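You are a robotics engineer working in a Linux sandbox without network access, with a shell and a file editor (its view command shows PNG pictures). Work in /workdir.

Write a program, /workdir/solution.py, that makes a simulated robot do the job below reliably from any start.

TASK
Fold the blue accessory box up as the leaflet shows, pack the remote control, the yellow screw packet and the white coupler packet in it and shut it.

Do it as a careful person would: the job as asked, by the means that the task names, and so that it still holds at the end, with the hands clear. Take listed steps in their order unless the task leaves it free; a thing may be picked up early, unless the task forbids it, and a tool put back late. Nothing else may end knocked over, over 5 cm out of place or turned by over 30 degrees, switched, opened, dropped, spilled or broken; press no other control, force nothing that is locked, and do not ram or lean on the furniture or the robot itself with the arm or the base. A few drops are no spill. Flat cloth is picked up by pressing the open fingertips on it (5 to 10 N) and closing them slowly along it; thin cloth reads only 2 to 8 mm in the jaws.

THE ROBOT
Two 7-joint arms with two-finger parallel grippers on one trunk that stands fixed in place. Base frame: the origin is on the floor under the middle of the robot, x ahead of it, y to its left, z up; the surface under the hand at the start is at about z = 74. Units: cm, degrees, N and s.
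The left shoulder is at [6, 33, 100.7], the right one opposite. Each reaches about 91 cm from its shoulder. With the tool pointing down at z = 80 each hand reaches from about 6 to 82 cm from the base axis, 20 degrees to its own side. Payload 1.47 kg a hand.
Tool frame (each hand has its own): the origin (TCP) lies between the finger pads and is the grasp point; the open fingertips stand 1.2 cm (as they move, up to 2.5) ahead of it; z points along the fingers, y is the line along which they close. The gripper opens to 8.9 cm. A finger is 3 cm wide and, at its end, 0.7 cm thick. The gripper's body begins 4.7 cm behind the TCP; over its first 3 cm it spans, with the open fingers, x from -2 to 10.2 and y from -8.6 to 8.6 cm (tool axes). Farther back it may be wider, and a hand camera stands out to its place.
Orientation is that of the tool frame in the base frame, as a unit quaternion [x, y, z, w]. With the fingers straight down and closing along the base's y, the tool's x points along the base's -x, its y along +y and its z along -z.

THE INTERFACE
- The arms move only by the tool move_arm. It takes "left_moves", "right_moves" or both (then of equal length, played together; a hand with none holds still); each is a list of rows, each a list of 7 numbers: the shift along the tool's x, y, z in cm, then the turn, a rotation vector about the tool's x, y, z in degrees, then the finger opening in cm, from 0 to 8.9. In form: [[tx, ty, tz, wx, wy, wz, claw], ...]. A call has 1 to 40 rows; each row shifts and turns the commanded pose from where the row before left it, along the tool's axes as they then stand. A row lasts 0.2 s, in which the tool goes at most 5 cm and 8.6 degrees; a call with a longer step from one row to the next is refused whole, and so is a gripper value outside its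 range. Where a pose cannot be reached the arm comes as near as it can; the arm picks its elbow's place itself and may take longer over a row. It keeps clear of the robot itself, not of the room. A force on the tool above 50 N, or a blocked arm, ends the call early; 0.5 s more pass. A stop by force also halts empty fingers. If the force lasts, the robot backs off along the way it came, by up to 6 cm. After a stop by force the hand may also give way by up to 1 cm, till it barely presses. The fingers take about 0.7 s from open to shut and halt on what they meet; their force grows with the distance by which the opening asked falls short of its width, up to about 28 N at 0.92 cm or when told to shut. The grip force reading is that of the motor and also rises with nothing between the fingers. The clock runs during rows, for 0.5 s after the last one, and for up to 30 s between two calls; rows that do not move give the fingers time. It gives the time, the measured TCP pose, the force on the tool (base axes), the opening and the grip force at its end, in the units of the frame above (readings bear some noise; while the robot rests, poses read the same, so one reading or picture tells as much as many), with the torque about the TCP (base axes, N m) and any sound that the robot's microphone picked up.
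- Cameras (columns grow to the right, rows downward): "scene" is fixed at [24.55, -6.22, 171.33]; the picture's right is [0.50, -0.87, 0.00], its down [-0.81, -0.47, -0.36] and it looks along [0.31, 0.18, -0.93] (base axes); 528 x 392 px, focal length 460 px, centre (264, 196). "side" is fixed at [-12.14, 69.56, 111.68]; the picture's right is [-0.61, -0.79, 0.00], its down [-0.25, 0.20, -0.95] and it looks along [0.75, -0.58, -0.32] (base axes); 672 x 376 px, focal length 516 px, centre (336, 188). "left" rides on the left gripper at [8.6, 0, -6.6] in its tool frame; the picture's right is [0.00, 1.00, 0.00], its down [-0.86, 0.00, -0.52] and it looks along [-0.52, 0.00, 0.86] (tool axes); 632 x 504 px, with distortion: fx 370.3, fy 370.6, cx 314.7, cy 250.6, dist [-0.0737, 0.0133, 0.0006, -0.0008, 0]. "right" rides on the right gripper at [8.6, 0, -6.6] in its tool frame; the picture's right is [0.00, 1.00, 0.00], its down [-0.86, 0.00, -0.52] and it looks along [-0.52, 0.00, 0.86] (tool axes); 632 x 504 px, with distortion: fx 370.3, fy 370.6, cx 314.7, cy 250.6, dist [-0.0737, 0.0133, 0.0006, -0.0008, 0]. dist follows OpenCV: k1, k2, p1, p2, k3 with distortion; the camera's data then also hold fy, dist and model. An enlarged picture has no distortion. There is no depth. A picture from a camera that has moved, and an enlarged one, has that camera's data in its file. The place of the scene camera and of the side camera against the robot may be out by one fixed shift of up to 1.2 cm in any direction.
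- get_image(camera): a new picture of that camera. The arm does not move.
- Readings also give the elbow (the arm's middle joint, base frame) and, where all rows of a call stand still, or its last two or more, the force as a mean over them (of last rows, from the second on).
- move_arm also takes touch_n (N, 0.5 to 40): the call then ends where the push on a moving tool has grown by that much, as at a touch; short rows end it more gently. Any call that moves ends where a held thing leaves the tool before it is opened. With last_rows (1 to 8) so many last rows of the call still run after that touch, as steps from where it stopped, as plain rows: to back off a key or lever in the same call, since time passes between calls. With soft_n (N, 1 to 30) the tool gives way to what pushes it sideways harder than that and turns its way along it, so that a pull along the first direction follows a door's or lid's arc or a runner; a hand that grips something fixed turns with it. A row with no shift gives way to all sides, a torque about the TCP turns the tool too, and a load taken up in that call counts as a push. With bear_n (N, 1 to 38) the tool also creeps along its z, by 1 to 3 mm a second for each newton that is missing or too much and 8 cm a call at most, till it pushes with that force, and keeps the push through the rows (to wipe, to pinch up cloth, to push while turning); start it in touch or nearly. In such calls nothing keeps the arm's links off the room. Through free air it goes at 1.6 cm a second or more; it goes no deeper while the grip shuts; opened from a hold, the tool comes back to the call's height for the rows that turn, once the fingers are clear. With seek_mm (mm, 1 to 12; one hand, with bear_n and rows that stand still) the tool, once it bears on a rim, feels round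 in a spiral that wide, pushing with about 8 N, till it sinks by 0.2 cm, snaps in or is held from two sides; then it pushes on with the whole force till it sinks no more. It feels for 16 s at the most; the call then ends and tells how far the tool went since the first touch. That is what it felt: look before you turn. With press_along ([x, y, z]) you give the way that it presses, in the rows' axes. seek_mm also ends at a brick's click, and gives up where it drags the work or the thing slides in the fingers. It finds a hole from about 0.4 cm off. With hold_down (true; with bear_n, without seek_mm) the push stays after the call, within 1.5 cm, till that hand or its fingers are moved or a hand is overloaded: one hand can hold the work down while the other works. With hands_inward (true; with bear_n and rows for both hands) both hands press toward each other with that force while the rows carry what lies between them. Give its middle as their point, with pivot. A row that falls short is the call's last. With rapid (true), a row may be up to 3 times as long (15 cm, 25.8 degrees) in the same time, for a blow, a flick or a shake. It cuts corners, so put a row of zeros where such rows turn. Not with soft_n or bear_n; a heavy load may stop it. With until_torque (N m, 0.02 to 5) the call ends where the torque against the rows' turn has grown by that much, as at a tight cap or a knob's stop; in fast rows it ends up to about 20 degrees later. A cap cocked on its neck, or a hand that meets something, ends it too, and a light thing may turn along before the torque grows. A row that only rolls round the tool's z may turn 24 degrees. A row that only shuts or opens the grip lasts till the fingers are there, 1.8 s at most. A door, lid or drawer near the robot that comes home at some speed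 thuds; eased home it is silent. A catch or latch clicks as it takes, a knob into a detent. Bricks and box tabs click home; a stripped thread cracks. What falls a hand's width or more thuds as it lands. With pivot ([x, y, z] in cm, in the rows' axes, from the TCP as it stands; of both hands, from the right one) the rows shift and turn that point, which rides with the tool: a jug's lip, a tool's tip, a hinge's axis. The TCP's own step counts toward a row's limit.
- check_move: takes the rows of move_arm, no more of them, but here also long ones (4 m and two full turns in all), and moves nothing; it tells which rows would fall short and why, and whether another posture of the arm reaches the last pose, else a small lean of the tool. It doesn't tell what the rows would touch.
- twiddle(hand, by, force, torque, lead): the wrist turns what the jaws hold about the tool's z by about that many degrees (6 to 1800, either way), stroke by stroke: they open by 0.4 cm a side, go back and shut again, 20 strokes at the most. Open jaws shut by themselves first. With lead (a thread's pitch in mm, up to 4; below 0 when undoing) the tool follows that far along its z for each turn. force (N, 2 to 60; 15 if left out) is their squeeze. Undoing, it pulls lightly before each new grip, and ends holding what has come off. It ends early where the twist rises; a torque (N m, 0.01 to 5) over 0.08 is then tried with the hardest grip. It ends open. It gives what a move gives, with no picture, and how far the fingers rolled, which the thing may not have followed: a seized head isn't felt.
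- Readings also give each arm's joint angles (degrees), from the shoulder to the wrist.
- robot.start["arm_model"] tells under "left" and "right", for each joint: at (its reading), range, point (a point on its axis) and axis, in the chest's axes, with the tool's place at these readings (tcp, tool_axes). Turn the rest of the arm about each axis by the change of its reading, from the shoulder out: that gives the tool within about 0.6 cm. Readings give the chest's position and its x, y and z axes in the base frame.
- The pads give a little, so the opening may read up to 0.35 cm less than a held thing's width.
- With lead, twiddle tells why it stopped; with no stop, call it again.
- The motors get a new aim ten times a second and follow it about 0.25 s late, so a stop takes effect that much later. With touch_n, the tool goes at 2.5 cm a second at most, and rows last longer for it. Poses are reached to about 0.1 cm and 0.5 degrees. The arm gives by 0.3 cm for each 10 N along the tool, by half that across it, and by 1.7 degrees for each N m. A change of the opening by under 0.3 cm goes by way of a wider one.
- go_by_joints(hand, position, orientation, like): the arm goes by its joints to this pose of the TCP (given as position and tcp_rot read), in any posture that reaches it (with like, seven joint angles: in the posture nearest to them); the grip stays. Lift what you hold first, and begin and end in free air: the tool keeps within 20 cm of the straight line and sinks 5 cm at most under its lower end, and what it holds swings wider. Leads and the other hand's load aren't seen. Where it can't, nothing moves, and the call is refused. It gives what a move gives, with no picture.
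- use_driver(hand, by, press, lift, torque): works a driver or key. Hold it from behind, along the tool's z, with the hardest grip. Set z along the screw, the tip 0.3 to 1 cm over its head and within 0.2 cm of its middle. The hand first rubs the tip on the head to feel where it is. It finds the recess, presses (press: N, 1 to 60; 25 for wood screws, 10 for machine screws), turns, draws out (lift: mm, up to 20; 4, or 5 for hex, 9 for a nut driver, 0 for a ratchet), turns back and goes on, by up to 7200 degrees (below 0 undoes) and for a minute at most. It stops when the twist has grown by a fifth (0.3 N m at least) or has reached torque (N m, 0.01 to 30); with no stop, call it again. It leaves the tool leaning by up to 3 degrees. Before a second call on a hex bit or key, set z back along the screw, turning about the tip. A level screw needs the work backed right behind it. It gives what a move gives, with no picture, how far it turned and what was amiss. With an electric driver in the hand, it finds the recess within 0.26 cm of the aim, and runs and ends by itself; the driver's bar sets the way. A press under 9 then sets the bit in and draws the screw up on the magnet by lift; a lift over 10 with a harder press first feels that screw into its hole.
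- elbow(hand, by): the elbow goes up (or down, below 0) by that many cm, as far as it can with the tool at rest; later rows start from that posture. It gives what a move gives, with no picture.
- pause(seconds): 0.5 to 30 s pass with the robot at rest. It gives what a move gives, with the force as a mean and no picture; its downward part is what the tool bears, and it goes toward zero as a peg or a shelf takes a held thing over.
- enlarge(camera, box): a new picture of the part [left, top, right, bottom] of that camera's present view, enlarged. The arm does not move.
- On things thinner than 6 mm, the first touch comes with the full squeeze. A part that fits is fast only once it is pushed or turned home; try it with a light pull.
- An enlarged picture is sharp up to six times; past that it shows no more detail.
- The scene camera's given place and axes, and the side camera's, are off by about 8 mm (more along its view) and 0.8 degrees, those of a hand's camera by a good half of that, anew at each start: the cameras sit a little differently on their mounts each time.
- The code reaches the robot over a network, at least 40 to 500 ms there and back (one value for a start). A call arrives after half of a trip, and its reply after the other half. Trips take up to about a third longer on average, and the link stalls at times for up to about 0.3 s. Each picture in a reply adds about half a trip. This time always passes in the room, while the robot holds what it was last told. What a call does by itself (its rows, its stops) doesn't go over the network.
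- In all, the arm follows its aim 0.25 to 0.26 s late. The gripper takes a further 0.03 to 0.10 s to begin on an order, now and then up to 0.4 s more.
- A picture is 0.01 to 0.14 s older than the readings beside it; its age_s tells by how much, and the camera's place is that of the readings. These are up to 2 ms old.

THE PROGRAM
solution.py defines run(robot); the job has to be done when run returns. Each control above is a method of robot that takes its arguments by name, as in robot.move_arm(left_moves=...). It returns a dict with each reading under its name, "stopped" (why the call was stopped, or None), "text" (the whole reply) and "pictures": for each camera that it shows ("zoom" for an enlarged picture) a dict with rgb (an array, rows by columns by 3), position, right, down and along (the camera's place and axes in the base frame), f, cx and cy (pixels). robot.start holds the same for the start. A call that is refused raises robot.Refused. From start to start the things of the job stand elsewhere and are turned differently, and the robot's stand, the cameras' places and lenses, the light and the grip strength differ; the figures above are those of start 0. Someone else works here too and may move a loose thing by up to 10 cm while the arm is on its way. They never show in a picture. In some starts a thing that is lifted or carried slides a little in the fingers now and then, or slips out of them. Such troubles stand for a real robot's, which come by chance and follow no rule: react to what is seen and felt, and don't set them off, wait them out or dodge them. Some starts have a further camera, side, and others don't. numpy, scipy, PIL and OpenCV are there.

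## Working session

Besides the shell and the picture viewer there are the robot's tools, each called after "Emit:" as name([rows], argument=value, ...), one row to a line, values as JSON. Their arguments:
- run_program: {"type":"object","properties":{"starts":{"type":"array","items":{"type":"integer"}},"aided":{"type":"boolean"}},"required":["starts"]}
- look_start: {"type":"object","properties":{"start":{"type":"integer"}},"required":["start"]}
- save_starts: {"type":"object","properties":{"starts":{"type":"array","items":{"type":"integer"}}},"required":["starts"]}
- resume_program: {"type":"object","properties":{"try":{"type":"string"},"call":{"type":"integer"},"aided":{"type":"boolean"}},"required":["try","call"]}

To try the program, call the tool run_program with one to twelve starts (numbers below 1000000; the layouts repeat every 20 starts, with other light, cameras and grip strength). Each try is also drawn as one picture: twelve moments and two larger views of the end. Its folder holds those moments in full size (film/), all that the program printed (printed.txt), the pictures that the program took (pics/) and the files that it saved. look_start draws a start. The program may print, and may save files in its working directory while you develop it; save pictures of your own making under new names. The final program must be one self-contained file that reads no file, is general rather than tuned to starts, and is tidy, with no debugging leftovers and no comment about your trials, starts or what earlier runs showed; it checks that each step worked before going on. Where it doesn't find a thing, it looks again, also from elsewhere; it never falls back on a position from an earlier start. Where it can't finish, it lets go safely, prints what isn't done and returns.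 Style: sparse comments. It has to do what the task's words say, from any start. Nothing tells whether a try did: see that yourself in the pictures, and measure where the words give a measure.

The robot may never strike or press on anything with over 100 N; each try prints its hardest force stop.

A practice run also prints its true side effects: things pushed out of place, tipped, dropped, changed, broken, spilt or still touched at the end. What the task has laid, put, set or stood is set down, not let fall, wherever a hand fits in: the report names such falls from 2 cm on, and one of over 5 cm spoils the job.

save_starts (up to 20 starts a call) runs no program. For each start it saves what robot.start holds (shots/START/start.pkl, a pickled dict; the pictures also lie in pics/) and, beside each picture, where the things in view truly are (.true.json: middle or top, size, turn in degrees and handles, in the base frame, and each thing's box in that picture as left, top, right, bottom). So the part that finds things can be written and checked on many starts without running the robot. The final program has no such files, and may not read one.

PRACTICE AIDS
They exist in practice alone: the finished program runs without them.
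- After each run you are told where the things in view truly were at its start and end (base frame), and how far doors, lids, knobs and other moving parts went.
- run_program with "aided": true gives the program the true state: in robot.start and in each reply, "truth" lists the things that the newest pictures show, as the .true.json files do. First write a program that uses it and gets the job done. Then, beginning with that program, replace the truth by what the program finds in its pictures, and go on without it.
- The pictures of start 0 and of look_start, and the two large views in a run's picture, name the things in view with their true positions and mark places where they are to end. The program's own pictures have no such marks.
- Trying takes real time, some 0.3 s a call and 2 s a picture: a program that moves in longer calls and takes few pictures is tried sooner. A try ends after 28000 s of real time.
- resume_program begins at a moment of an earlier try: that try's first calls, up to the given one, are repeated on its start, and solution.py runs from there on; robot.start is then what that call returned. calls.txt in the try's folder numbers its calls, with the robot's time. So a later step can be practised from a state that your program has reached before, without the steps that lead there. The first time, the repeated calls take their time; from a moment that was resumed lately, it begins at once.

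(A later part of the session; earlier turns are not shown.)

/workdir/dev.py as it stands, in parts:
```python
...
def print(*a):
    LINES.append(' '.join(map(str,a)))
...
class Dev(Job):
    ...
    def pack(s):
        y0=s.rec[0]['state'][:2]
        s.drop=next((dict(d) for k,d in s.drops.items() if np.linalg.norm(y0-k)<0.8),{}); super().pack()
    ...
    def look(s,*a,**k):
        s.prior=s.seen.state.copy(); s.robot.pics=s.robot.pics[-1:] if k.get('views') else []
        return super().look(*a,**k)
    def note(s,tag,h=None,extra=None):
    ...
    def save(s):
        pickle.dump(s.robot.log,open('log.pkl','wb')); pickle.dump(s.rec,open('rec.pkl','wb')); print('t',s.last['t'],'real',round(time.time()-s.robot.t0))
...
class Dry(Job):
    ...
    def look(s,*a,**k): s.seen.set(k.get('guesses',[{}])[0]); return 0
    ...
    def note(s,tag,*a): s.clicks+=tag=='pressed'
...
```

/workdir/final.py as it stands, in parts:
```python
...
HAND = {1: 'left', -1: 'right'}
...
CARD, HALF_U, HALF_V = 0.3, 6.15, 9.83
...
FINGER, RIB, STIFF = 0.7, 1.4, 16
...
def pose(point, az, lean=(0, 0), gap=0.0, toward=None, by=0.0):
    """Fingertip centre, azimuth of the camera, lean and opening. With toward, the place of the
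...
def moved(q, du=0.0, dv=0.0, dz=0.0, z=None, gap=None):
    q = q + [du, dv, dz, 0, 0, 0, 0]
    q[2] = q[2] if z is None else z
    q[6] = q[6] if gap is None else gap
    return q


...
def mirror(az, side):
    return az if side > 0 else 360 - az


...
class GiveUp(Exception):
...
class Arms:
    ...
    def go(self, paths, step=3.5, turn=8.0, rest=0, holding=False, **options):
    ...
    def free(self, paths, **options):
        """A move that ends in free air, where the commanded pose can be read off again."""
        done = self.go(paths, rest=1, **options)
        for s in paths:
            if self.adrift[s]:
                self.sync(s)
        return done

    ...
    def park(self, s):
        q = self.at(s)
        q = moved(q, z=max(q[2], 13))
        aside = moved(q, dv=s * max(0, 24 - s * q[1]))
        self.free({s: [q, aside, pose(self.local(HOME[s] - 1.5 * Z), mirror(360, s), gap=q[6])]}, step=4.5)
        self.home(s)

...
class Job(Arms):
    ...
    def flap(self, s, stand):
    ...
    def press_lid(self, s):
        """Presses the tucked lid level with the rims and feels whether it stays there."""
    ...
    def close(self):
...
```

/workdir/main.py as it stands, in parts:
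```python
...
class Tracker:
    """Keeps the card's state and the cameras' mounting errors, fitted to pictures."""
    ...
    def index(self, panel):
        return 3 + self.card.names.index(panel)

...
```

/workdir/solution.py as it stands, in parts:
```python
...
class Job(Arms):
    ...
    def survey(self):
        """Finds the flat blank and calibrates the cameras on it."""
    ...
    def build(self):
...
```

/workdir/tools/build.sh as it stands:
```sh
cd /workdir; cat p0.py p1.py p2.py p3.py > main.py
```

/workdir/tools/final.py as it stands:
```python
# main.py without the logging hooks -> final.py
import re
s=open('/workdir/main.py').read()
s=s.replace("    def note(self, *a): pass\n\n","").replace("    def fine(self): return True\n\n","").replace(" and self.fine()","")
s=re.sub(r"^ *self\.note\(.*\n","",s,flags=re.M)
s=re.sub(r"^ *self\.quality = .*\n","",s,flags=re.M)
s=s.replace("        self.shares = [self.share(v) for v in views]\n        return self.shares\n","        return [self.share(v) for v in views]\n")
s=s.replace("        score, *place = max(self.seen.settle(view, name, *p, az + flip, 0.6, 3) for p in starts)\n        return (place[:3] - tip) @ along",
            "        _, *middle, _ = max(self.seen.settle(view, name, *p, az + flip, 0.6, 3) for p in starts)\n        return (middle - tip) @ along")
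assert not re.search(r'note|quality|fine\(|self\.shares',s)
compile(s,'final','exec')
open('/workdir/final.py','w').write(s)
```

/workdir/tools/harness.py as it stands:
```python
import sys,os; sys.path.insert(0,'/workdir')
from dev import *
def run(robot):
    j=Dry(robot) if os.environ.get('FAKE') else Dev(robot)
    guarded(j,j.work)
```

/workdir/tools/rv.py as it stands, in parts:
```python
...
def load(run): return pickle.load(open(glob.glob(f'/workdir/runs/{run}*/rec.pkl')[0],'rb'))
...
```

View /workdir/runs/057_start106/film.png

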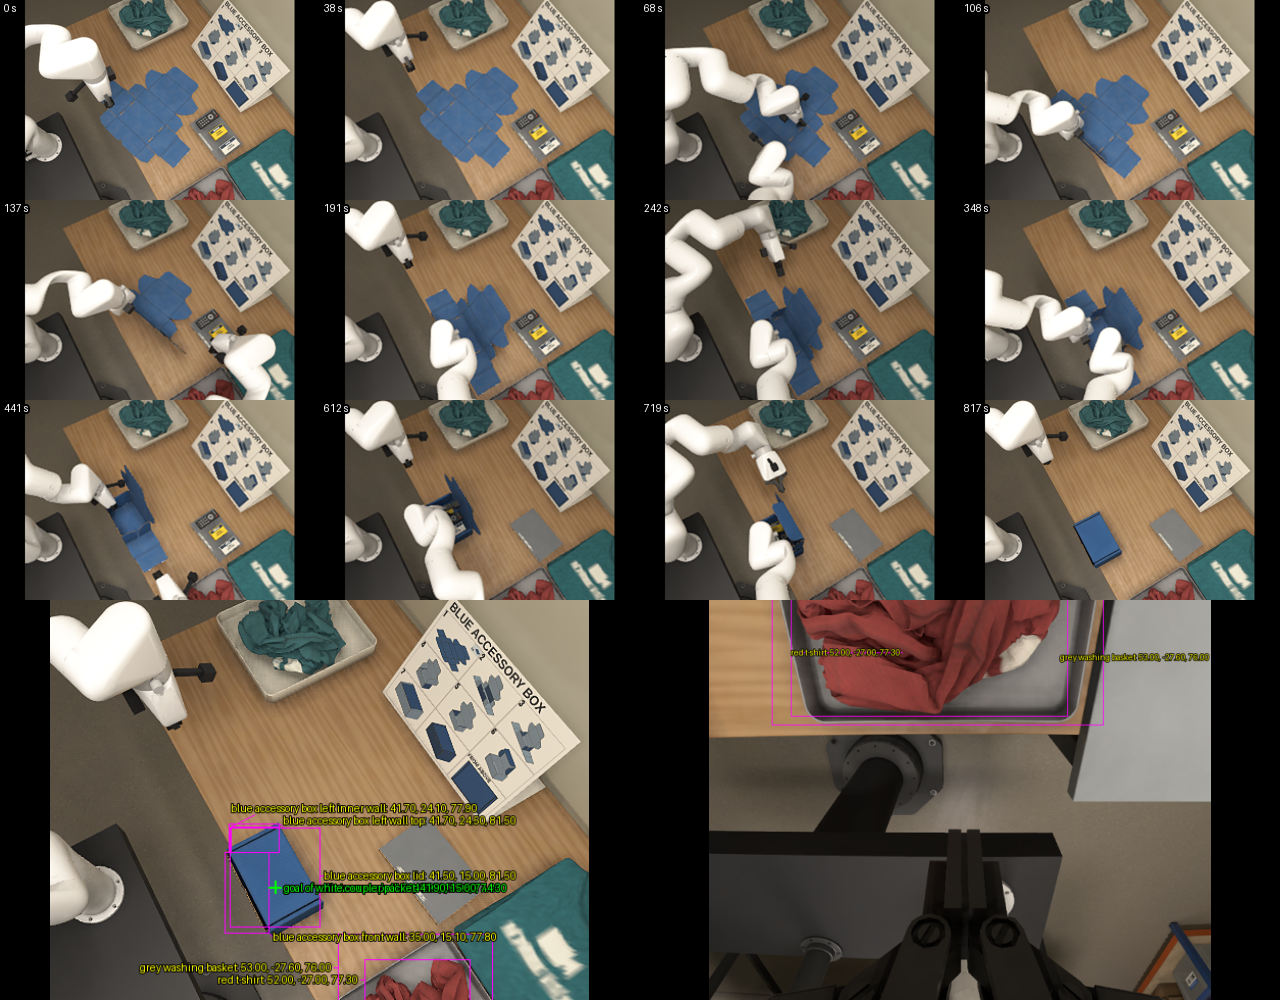

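```bash
cd /workdir && ls runs/057_start105 runs/057_start105/film; ls runs/057_start105/pics | tail -8
```

```text
runs/057_start105:
calls.txt
film
film.png
pics
printed.txt
solution.py

runs/057_start105/film:
00_0s.png
01_34s.png
02_64s.png
03_102s.png
04_155s.png
05_195s.png
06_277s.png
07_345s.png
08_486s.png
09_676s.png
10_753s.png
11_855s.png
373_zoom.json
373_zoom.png
393_right.json
393_right.png
396_zoom.json
396_zoom.png
406_zoom.json
406_zoom.png
```

```bash
cd /workdir && cmp solution.py final.py && cat > tools/ends.py <<'E'
import sys,glob
from PIL import Image, ImageDraw
ds=sorted(glob.glob('/workdir/runs/%s_start*'%sys.argv[1]))
W=Image.new('RGB',(4*400,((len(ds)+3)//4)*330),'white')
for k,d in enumerate(ds):
    f=sorted(glob.glob(d+'/pics/*_zoom.png'))[-1]
    i=Image.open(f).convert('RGB'); i.thumbnail((400,330)); ImageDraw.Draw(i).text((4,4),d.split('_')[-1],fill='yellow'); W.paste(i,((k%4)*400,(k//4)*330))
W.save('/tmp/ends.png')
E
python tools/ends.py 057; cp final.py tools/final_057.py
```

```text
(no output)
```

View /tmp/ends.png

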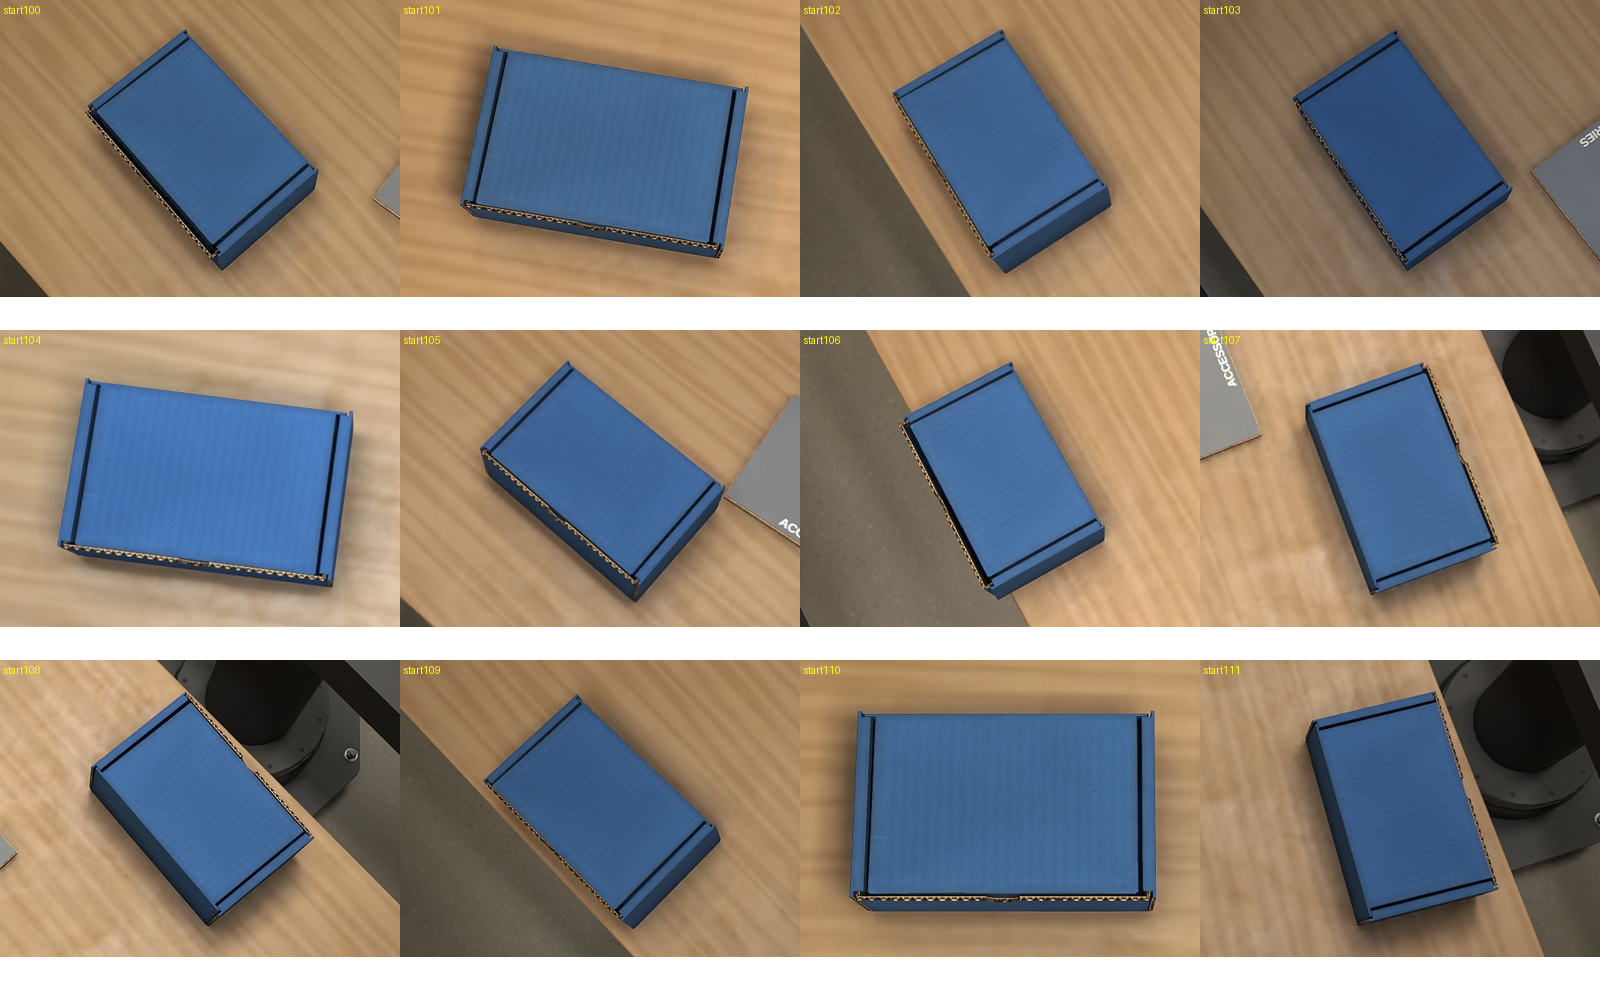

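```bash
cd /workdir && cat tools/log.py; sed -n 1,140p dev.py
```

```text
# log.py RUNDIR from to : calls with pose, force and (if logged) truth changes
import pickle,sys,numpy as np
np.set_printoptions(precision=1,suppress=True,linewidth=220)
L=pickle.load(open(f'/workdir/runs/{sys.argv[1]}/log.pkl','rb')); mem={}
for e in L[1:]:
    k,kw,o,n=e[:4]; T=e[4] if len(e)>4 else {}
    ch={a:b for a,b in T.items() if np.abs(np.array(b)-mem.get(a,0)).max()>(0.9 if np.ndim(b)==0 else 0.15)}; mem.update(ch)
    if int(sys.argv[2])<=n<=int(sys.argv[3]):
        hs=[h for h in('left','right') if h+'_moves' in kw or kw.get('hand')==h]
        print(n,'t%.0f'%o['t'],k[:4],'bear%s'%kw['bear_n'] if 'bear_n' in kw else '',*[f"{h[0]}{'*%d'%len(kw.get(h+'_moves',[])) if h in hs else ''}{np.array(o[h+'_position'])} F{np.array(o[h+'_ft_force']).round()} g{o[h+'_finger_gap']:.1f}" for h in('left','right') if h in hs or len(sys.argv)>4],(o['stopped'] or '')[:60],*[f'{a}={np.round(b,1) if np.ndim(b) else round(b)}' for a,b in ch.items()])
import sys, cv2, pickle, os, time, glob, json; sys.path.insert(0,'/workdir')
from main import *
import main
np.set_printoptions(precision=2, suppress=True, linewidth=200)
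KEY={'fw':'front','bw':'back','l':'lid','tf':'flap'}
for c,h in(('l','left'),('r','right')): KEY.update({c+'fe':h+' front ear',c+'be':h+' back ear',c+'lw':h+' wing',c+'ow':h+' outer',c+'wt':h+' rim',c+'iw':h+' inner'})
def key(n): return ''.join(w[0] for w in n[19:].split())
import builtins
LINES=[]
def print(*a):
    LINES.append(' '.join(map(str,a)))
class Spy:
    def __init__(s,r): s.r=r; s.start=r.start; s.n=0; s.log=[('start',{},{a:b for a,b in r.start.items() if a not in('pictures','truth')})]; s.Refused=r.Refused; s.tr={}; s.pics=[]; s.t0=time.time()
    def __getattr__(s,k):
        f=getattr(s.r,k)
        def g(**kw):
            s.n+=1; o=f(**kw)
            if k not in('get_image','enlarge'):
                s.log.append((k,kw,{a:b for a,b in o.items() if a not in('pictures','truth')},s.n,{(key(t['name']) if 'now' in t else t['name'][:3]):(t['now'] if 'now' in t else [*t['centre'],t['yaw']+90,t['tilt']]) for t in o.get('truth') or [] if 'now' in t or 'centre' in t and t['name'][:3] in('blu','yel','whi','rem')})); s.tr={}
                e=[l for l in o['text'].split('\n') if not l.startswith(('stops so far','t:','left_','right_','chest','left joints','right joints'))]
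                if e and 'changed by as much' not in e[0]: print('   >>',s.n,' '.join(e).replace('out of reach, approached as far as the arm can','short').replace('; the commanded pose is now the measured one','').replace('the arm would','')[:150])
            else:
                p=dict(next(iter(o['pictures'].values()))); p['rgb']=cv2.imencode('.png',p['rgb'])[1]; s.pics.append((kw['camera'],p))
            s.tr.update({t['name']:t for t in o.get('truth') or []})
            return o
        return g
class Dev(Job):
    peep=False; fix=False; quiet=('landed',)
    def __init__(s,robot,n0=0):
        r=Spy(robot); r.n=n0; s.rec=[]; s.mem={}
        if 'scene' not in robot.start.get('pictures',{}): r.start=dict(robot.start,pictures=robot.get_image(camera='scene')['pictures'])
        super().__init__(r)
    def work(s): s.survey(); s.build(); s.pack(); s.close()
    drops={}
    fails={}
    def fine(s):
        if not hasattr(s,'todo'): s.todo=next((list(d) for k,d in s.fails.items() if np.linalg.norm(s.rec[0]['state'][:2]-k)<0.8),[0,0])
        k=int(bool(s.locked))
        if s.todo[k]: s.todo[k]=0; print('TEST RETRY',k); return False
        return True
    def pack(s):
        y0=s.rec[0]['state'][:2]
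        s.drop=next((dict(d) for k,d in s.drops.items() if np.linalg.norm(y0-k)<0.8),{}); super().pack()
    def lower(s,name,k):
        s.now=name; return super().lower(name,k)
    def fetch(s):
        name=s.now; v=s.drop.pop(name[:3],None)
        if v is None: return super().fetch()
        q=pose([-2.2 if v<-10 else -0.6,v,13],0,(-25,0),s.gap[-1]); s.go({-1:s.route(q)},holding=True); s.go({-1:moved(q,gap=7)},rest=4); print('TEST DROP',name,v); return False
    def true(s):
        T=s.robot.tr; b=T.get('blue accessory box'); A={KEY[key(n)]:t['now'] for n,t in T.items() if 'now' in t and n.startswith('blue')}
        return (np.r_[b['centre'][:2],b['yaw']+90] if b else None),A
    def look(s,*a,**k):
        s.prior=s.seen.state.copy(); s.robot.pics=s.robot.pics[-1:] if k.get('views') else []
        return super().look(*a,**k)
    def note(s,tag,h=None,extra=None):
        o=f'[{s.robot.n}] {tag}:'; S=s.seen; inv={v:k for k,v in KEY.items()}
        if extra is None:
            for k in ([h] if h else HAND): o+=f' {HAND[k][0]}{s.at(k,True)[:3].round(1)} F{s.force(k).round()} g{s.opening(k):.2f}'+(f" {s.last[HAND[k]+'_finger_force']:.0f}N" if s.opening(k)>.1 else '')
            if s.peep and (s.peep is True or tag in s.peep): s.robot.get_image(camera='scene')
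            P,A=s.true(); ch={k:v for k,v in A.items() if abs(v-s.mem.get(k,0))>(0.9 if k in('front','back') else 2.5)}; s.mem.update(ch)
            o+=' '+' '.join(f'{inv[k]}={v:.0f}' for k,v in ch.items())
            if P is not None and abs(P-S.state[:3]).max()>0.6: o+=f' box{(P-S.state[:3]).round(1)}'
            if tag not in s.quiet: print(o)
            return
        P,A=s.true(); T=dict(s.robot.tr)
        s.rec.append(dict(tag=tag,n=s.robot.n,pics=s.robot.pics,truth=T,prior=getattr(s,'prior',None),state=S.state.copy(),offsets=S.offsets.copy(),extra=extra,goods=dict(s.goods),
                          p=dict(s.p),R=dict(s.R),gap=dict(s.gap))); s.robot.pics=[]
        if tag in('look','survey'):
            o+=f' {S.state[:3].round(1)} sh{np.round(S.shares,1)}'
            if P is not None:
                e=S.state[:3]-P; o+=f' e{e.round(2)}'
                if abs(e[:2]).max()>0.6 or abs(e[2])>2: o+=' OFF'
            for k in S.card.names[1:]:
                if k in A and (k in extra or abs(A[k]-S[k])>(2 if k in('front','back') else 5)) or k in extra: o+=f' {inv[k]}={S[k]:.1f}/{A.get(k,np.nan):.0f}'
                if k in A and abs(A[k]-S[k])>(4 if k in('front','back') else 9): o+='!'
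            s.mem.update(A)
        else:
            for name,place,*_ in ([(n,s.goods.get(n)) for n in extra] if tag=='goods' else [extra]):
                t=T.get(name); o+=f' {name[:3]}'
                if place is None: o+=' NONE'
                elif tag=='held': o+=f' score{extra[5]:.2f} off{extra[6]:.2f}'
                elif tag=='stowed': o+=f' {s.local(place[:3]).round(2)} az{place[3]-S.state[2]:.0f}'
                if t:
                    g=np.r_[t['centre'][:2],t['foot_top_z'][0],t['yaw']+90]
                    if place is None: o+=str(g)
                    else:
                        e=place-g; e[3]=(e[3]+90)%180-90; o+=f' e{e.round(1)}'
                        if abs(e[:3]).max()>(2 if tag=='goods' else 0.7) or abs(e[3])>8: o+=' OFF'
                    if t['tilt']: o+=f" tilt{t['tilt']}"
        print(o)
    def save(s):
        pickle.dump(s.robot.log,open('log.pkl','wb')); pickle.dump(s.rec,open('rec.pkl','wb')); print('t',s.last['t'],'real',round(time.time()-s.robot.t0))
    def restore(s,run,n):
        r=[x for x in pickle.load(open(glob.glob(f'/workdir/runs/{run}*/rec.pkl')[0],'rb')) if x['n']<=n][-1]
        s.seen.state,s.seen.offsets,s.goods=r['state'],r['offsets'],r['goods']; s.adopt()
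        L=[x for x in pickle.load(open(glob.glob(f'/workdir/runs/{run}*/log.pkl')[0],'rb'))[1:] if x[3]<=n]
        for k in HAND:
            g=[x[1][HAND[k]+'_moves'][-1][6] for x in L if HAND[k]+'_moves' in x[1]]
            if g: s.gap[k]=g[-1]
class Dry(Job):
    def __init__(s,robot):
        super().__init__(robot); s.T=robot.things
        def find(view,name,near,radius,floors):
            t=s.T[name]
            return np.r_[t['centre'][:2],75,t['yaw']+90] if radius>10 else np.r_[near[:2],floors[0],s.seen.state[2]]
        b=s.T['blue accessory box']
        def search(v): s.seen.state[:3]=*b['centre'][:2],b['yaw']+90; return True
        s.slid=lambda *a:0; s.holds=lambda w:True; s.seen.find=find; s.seen.search=search; s.seen.fit=lambda *a,**k:[1]
    def work(s): s.survey(); s.build(); s.pack(); s.close()
    def view(s,c): return None
    def close_up(s,p): return None
    def look(s,*a,**k): s.seen.set(k.get('guesses',[{}])[0]); return 0
    def opening(s,k):
        g=super().opening(k); return 0.9 if sys._getframe(1).f_code.co_name=='right_side' else 0.2 if g<0.05 else g+1 if sys._getframe(1).f_code.co_name=='holds' else g
    def note(s,tag,*a): s.clicks+=tag=='pressed'
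    def land(s,k): pass
    def fine(s):
        s.nf=getattr(s,'nf',0)+1; return s.nf%2==0 or not os.environ.get('RETRY')
    def hold_down(s,*a,**k): super().hold_down(*a,**k); return True
def guarded(j,f):
    try: f()
    except GiveUp as e: print('GIVEUP',e); isinstance(j,Dry) and builtins.print('GIVEUP',e,file=sys.stderr); j.withdraw()
    finally:
        if hasattr(j,'save'): j.save(); open('dbg.txt','w').write('\n'.join(LINES)+'\n'); builtins.print('\n'.join(LINES[-2:]))
```

```bash
cd /workdir && python - <<'E'
import pickle,glob,numpy as np
for d in sorted(glob.glob('runs/05[456]_start*')):
    try: L=pickle.load(open(d+'/log.pkl','rb'))
    except Exception as e: continue
    seq=[];last=None
    for e in L[1:]:
        T=e[4] if len(e)>4 else {}
        if 'fw' in T and e[3]>200 and (last is None or abs(T['fw']-last)>0.9):
            seq.append(f"{e[3]}:{T['fw']:.1f}"+(f"(l{T['l']:.0f})" if T.get('l',0)>20 else '')); last=T['fw']
    print(d[5:],' '.join(seq[-9:]))
E
sed -n '/shut/,$p' runs/056_start53/dbg.txt | tail -25
```

```text
054_start24 201:88.6 270:89.8
054_start33 201:88.0 275:89.6 331:88.6(l72)
054_start41 201:88.5 274:89.4
054_start42 201:88.7 270:89.8
054_start43 201:87.3 268:89.6 329:91.0(l74) 332:89.9(l84)
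054_start45 201:87.8 290:89.7
054_start46 202:90.2 206:92.2 212:91.2 213:90.2 214:89.2 332:90.2 399:89.3(l88)
054_start47 201:87.8 271:89.6
054_start49 201:88.0 272:89.5 326:88.6(l67)
054_start51 201:87.8 267:89.8
054_start57 201:87.8 265:89.6 323:87.1(l62)
054_start59 201:89.1 286:90.0 339:88.7(l65)
055_start40 201:88.0 240:89.1 244:90.1 368:87.7(l66)
055_start48 202:88.3 280:89.7 338:86.9(l64)
055_start50 201:87.0 290:89.8 349:87.9(l66)
055_start52 204:87.5 282:89.8 340:84.6(l65)
055_start54 202:89.3 292:90.2
055_start55 201:87.3 317:89.7
056_start53 201:87.8 298:89.5 350:85.1(l63)
056_start55 203:87.4 279:89.8 335:88.6(l65)
056_start56 202:88.0 274:89.5
056_start58 201:88.8 316:89.8 372:88.2(l67)
```

```bash
cd /workdir && python - <<'E'
import pickle,glob,numpy as np,sys
sys.path.insert(0,'.')
from dev import *
T=Tracker()
for d in sorted(glob.glob('runs/05[456]_start*')):
    try: R=pickle.load(open(d+'/rec.pkl','rb')); L=pickle.load(open(d+'/log.pkl','rb'))
    except Exception as e: continue
    fw=[e[4]['fw'] for e in L[1:] if 'fw' in e[4]][-1]; bw=[e[4]['bw'] for e in L[1:] if 'bw' in e[4]][-1]
    looks=[r for r in R if r['tag']=='look'][-2:]
    builtins.print(d[5:],'true',fw,bw,'seen',[(round(r['state'][T.index('front')],1),round(r['state'][T.index('back')],1),round(r['state'][T.index('lid')],1)) for r in looks])
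E
sed -n '/def press_lid/,/def withdraw/p' p3.py; cat tools/dry.sh
```

```text
054_start24 true 89.3 91.0 seen [(np.float64(89.7), np.float64(91.6), np.float64(86.0)), (np.float64(90.3), np.float64(91.6), np.float64(84.8))]
054_start33 true 88.6 91.0 seen [(np.float64(89.3), np.float64(91.4), np.float64(84.6)), (np.float64(89.5), np.float64(91.7), np.float64(92.2))]
054_start41 true 88.9 91.0 seen [(np.float64(89.7), np.float64(91.5), np.float64(86.5)), (np.float64(89.7), np.float64(91.3), np.float64(80.4))]
054_start42 true 89.4 91.0 seen [(np.float64(89.2), np.float64(92.1), np.float64(84.9)), (np.float64(89.5), np.float64(91.9), np.float64(85.8))]
054_start43 true 89.5 90.9 seen [(np.float64(89.8), np.float64(91.4), np.float64(83.5)), (np.float64(89.4), np.float64(92.1), np.float64(85.5))]
054_start45 true 89.3 91.0 seen [(np.float64(89.5), np.float64(92.0), np.float64(83.0)), (np.float64(88.9), np.float64(92.5), np.float64(88.0))]
054_start46 true 89.3 91.0 seen [(np.float64(90.3), np.float64(91.3), np.float64(85.4)), (np.float64(89.8), np.float64(91.7), np.float64(94.8))]
054_start47 true 89.3 91.0 seen [(np.float64(90.1), np.float64(91.1), np.float64(85.7)), (np.float64(89.8), np.float64(90.9), np.float64(89.1))]
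054_start49 true 88.5 91.0 seen [(np.float64(89.7), np.float64(91.0), np.float64(88.5)), (np.float64(89.8), np.float64(91.5), np.float64(93.1))]
054_start51 true 89.3 91.0 seen [(np.float64(90.3), np.float64(90.5), np.float64(86.9)), (np.float64(90.9), np.float64(90.5), np.float64(88.2))]
054_start57 true 87.0 91.0 seen [(np.float64(88.1), np.float64(91.9), np.float64(87.6)), (np.float64(88.7), np.float64(91.5), np.float64(83.2))]
054_start59 true 88.6 91.0 seen [(np.float64(89.7), np.float64(91.6), np.float64(88.1)), (np.float64(89.6), np.float64(91.6), np.float64(88.8))]
055_start40 true 87.6 91.0 seen [(np.float64(87.5), np.float64(92.1), np.float64(88.0)), (np.float64(87.3), np.float64(92.4), np.float64(87.1))]
055_start48 true 86.8 91.0 seen [(np.float64(88.4), np.float64(91.4), np.float64(86.6)), (np.float64(88.1), np.float64(91.6), np.float64(84.6))]
055_start50 true 87.9 91.0 seen [(np.float64(88.0), np.float64(92.0), np.float64(87.7)), (np.float64(87.7), np.float64(92.4), np.float64(86.7))]
055_start52 true 84.6 91.0 seen [(np.float64(85.1), np.float64(91.7), np.float64(85.9)), (np.float64(85.2), np.float64(91.7), np.float64(87.0))]
055_start54 true 89.4 91.0 seen [(np.float64(90.0), np.float64(91.8), np.float64(85.6)), (np.float64(90.1), np.float64(91.4), np.float64(94.0))]
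055_start55 true 89.9 89.3 seen [(np.float64(90.0), np.float64(89.4), np.float64(-0.8)), (np.float64(91.0), np.float64(89.3), np.float64(-1.0))]
056_start53 true 85.2 91.0 seen [(np.float64(86.3), np.float64(91.3), np.float64(85.5)), (np.float64(86.2), np.float64(91.4), np.float64(87.0))]
056_start55 true 88.5 91.0 seen [(np.float64(90.2), np.float64(91.4), np.float64(87.5)), (np.float64(90.0), np.float64(91.5), np.float64(86.2))]
056_start56 true 89.3 91.0 seen [(np.float64(89.0), np.float64(92.8), np.float64(88.4)), (np.float64(90.6), np.float64(89.3), np.float64(88.3))]
056_start58 true 88.1 91.0 seen [(np.float64(88.8), np.float64(91.7), np.float64(88.9)), (np.float64(89.3), np.float64(91.4), np.float64(87.0))]
    def press_lid(self, s):
        """Presses the tucked lid level with the rims and feels whether it stays there."""
        spot = pose([-3.8, 0, 7.45], mirror(360, s))
        self.free({s: [moved(spot, z=16), moved(spot, z=11)]})
        for _ in range(4):
            self.go({s: moved(spot, dz=0.4)}, step=0.2, rest=2, touch_n=3)
            self.note('lid felt', s)
            if self.at(s, True)[2] < 8 and self.force(s)[2] < 2:
                break
            self.go({s: spot}, step=0.2, rest=2, touch_n=22)
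            self.reach_height(s, spot[2], 25)
            self.note('lid pressed', s)
            self.free({s: moved(spot, z=10)})
        else:
            raise GiveUp('the lid does not stay down')
        self.park(s)

    def inspect_lid(self, s, **options):
        """Looks at the lid in profile, and from above with the arm out of the way."""
        self.free({s: peek(np.array([-3, 0, 11]), mirror(450, s), (0, 45 * s), 34, 0)}, step=4.5)
        view = self.view(HAND[s])
        self.park(s)
        self.look(views=[view], **options)

    def crease_lid(self):
        """Folds the flap and the wings, while the other hand steadies the box by its front wall."""
        for _ in range(3):
            for s in (-1, 1):
                flap, wing = s < 0 and self.seen['flap'] < 48, self.seen[HAND[s] + ' wing'] < 78
                if flap or wing:
                    self.pinch_front(-s)
                    if self.origin[1] > 16.5 and s < 0:
                        self.bring(self.origin[0], 15, -2)
                    if flap:
                        self.flap(s, self.seen['back'] - 1)
                    if wing:
                        self.wing(s, self.seen['back'] - 1)
                    self.park(s)
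                    self.let_go(-s)
                    self.park(-s)
                    self.inspect_lid(s, check=['flap', HAND[s] + ' wing'])
            if self.seen['flap'] > 48 and min(self.seen['left wing'], self.seen['right wing']) > 78:
                return
        raise GiveUp('the flap and the wings did not stay folded')

    def close(self):
        self.look()
        for _ in range(3):
            self.crease_lid()
            self.shut(-1, 90, 120)
            self.park(-1)
            self.park(1)
            tucked = [{'lid': a, 'flap': 179 - a} for a in (89, 81, 73, 65)]
            self.inspect_lid(-1, guesses=tucked + [{'lid': a, 'flap': 64} for a in range(0, 76, 15)])
            if self.seen['lid'] > 60 and self.seen['lid'] + self.seen['flap'] > 160:
                break
        else:
            raise GiveUp('the lid did not shut')
        self.press_lid(-1)
        self.seen.set({'lid': 87, 'flap': 92, 'left wing': 89, 'right wing': 89})
        self.look(check=['left wing', 'right wing'])
        if min(self.seen[panel] for panel in ('lid', 'left wing', 'right wing')) < 45:
            raise GiveUp('the lid or one of its wings stayed out')

    def withdraw(self):
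export OMP_NUM_THREADS=1 OPENBLAS_NUM_THREADS=1; J6=${J6:--99} python3 /workdir/tools/fake.py "$@" 2>&1 | grep -v '^[1-9][0-9]* t[0-9]* $' | cut -c1-${W:-220}
```

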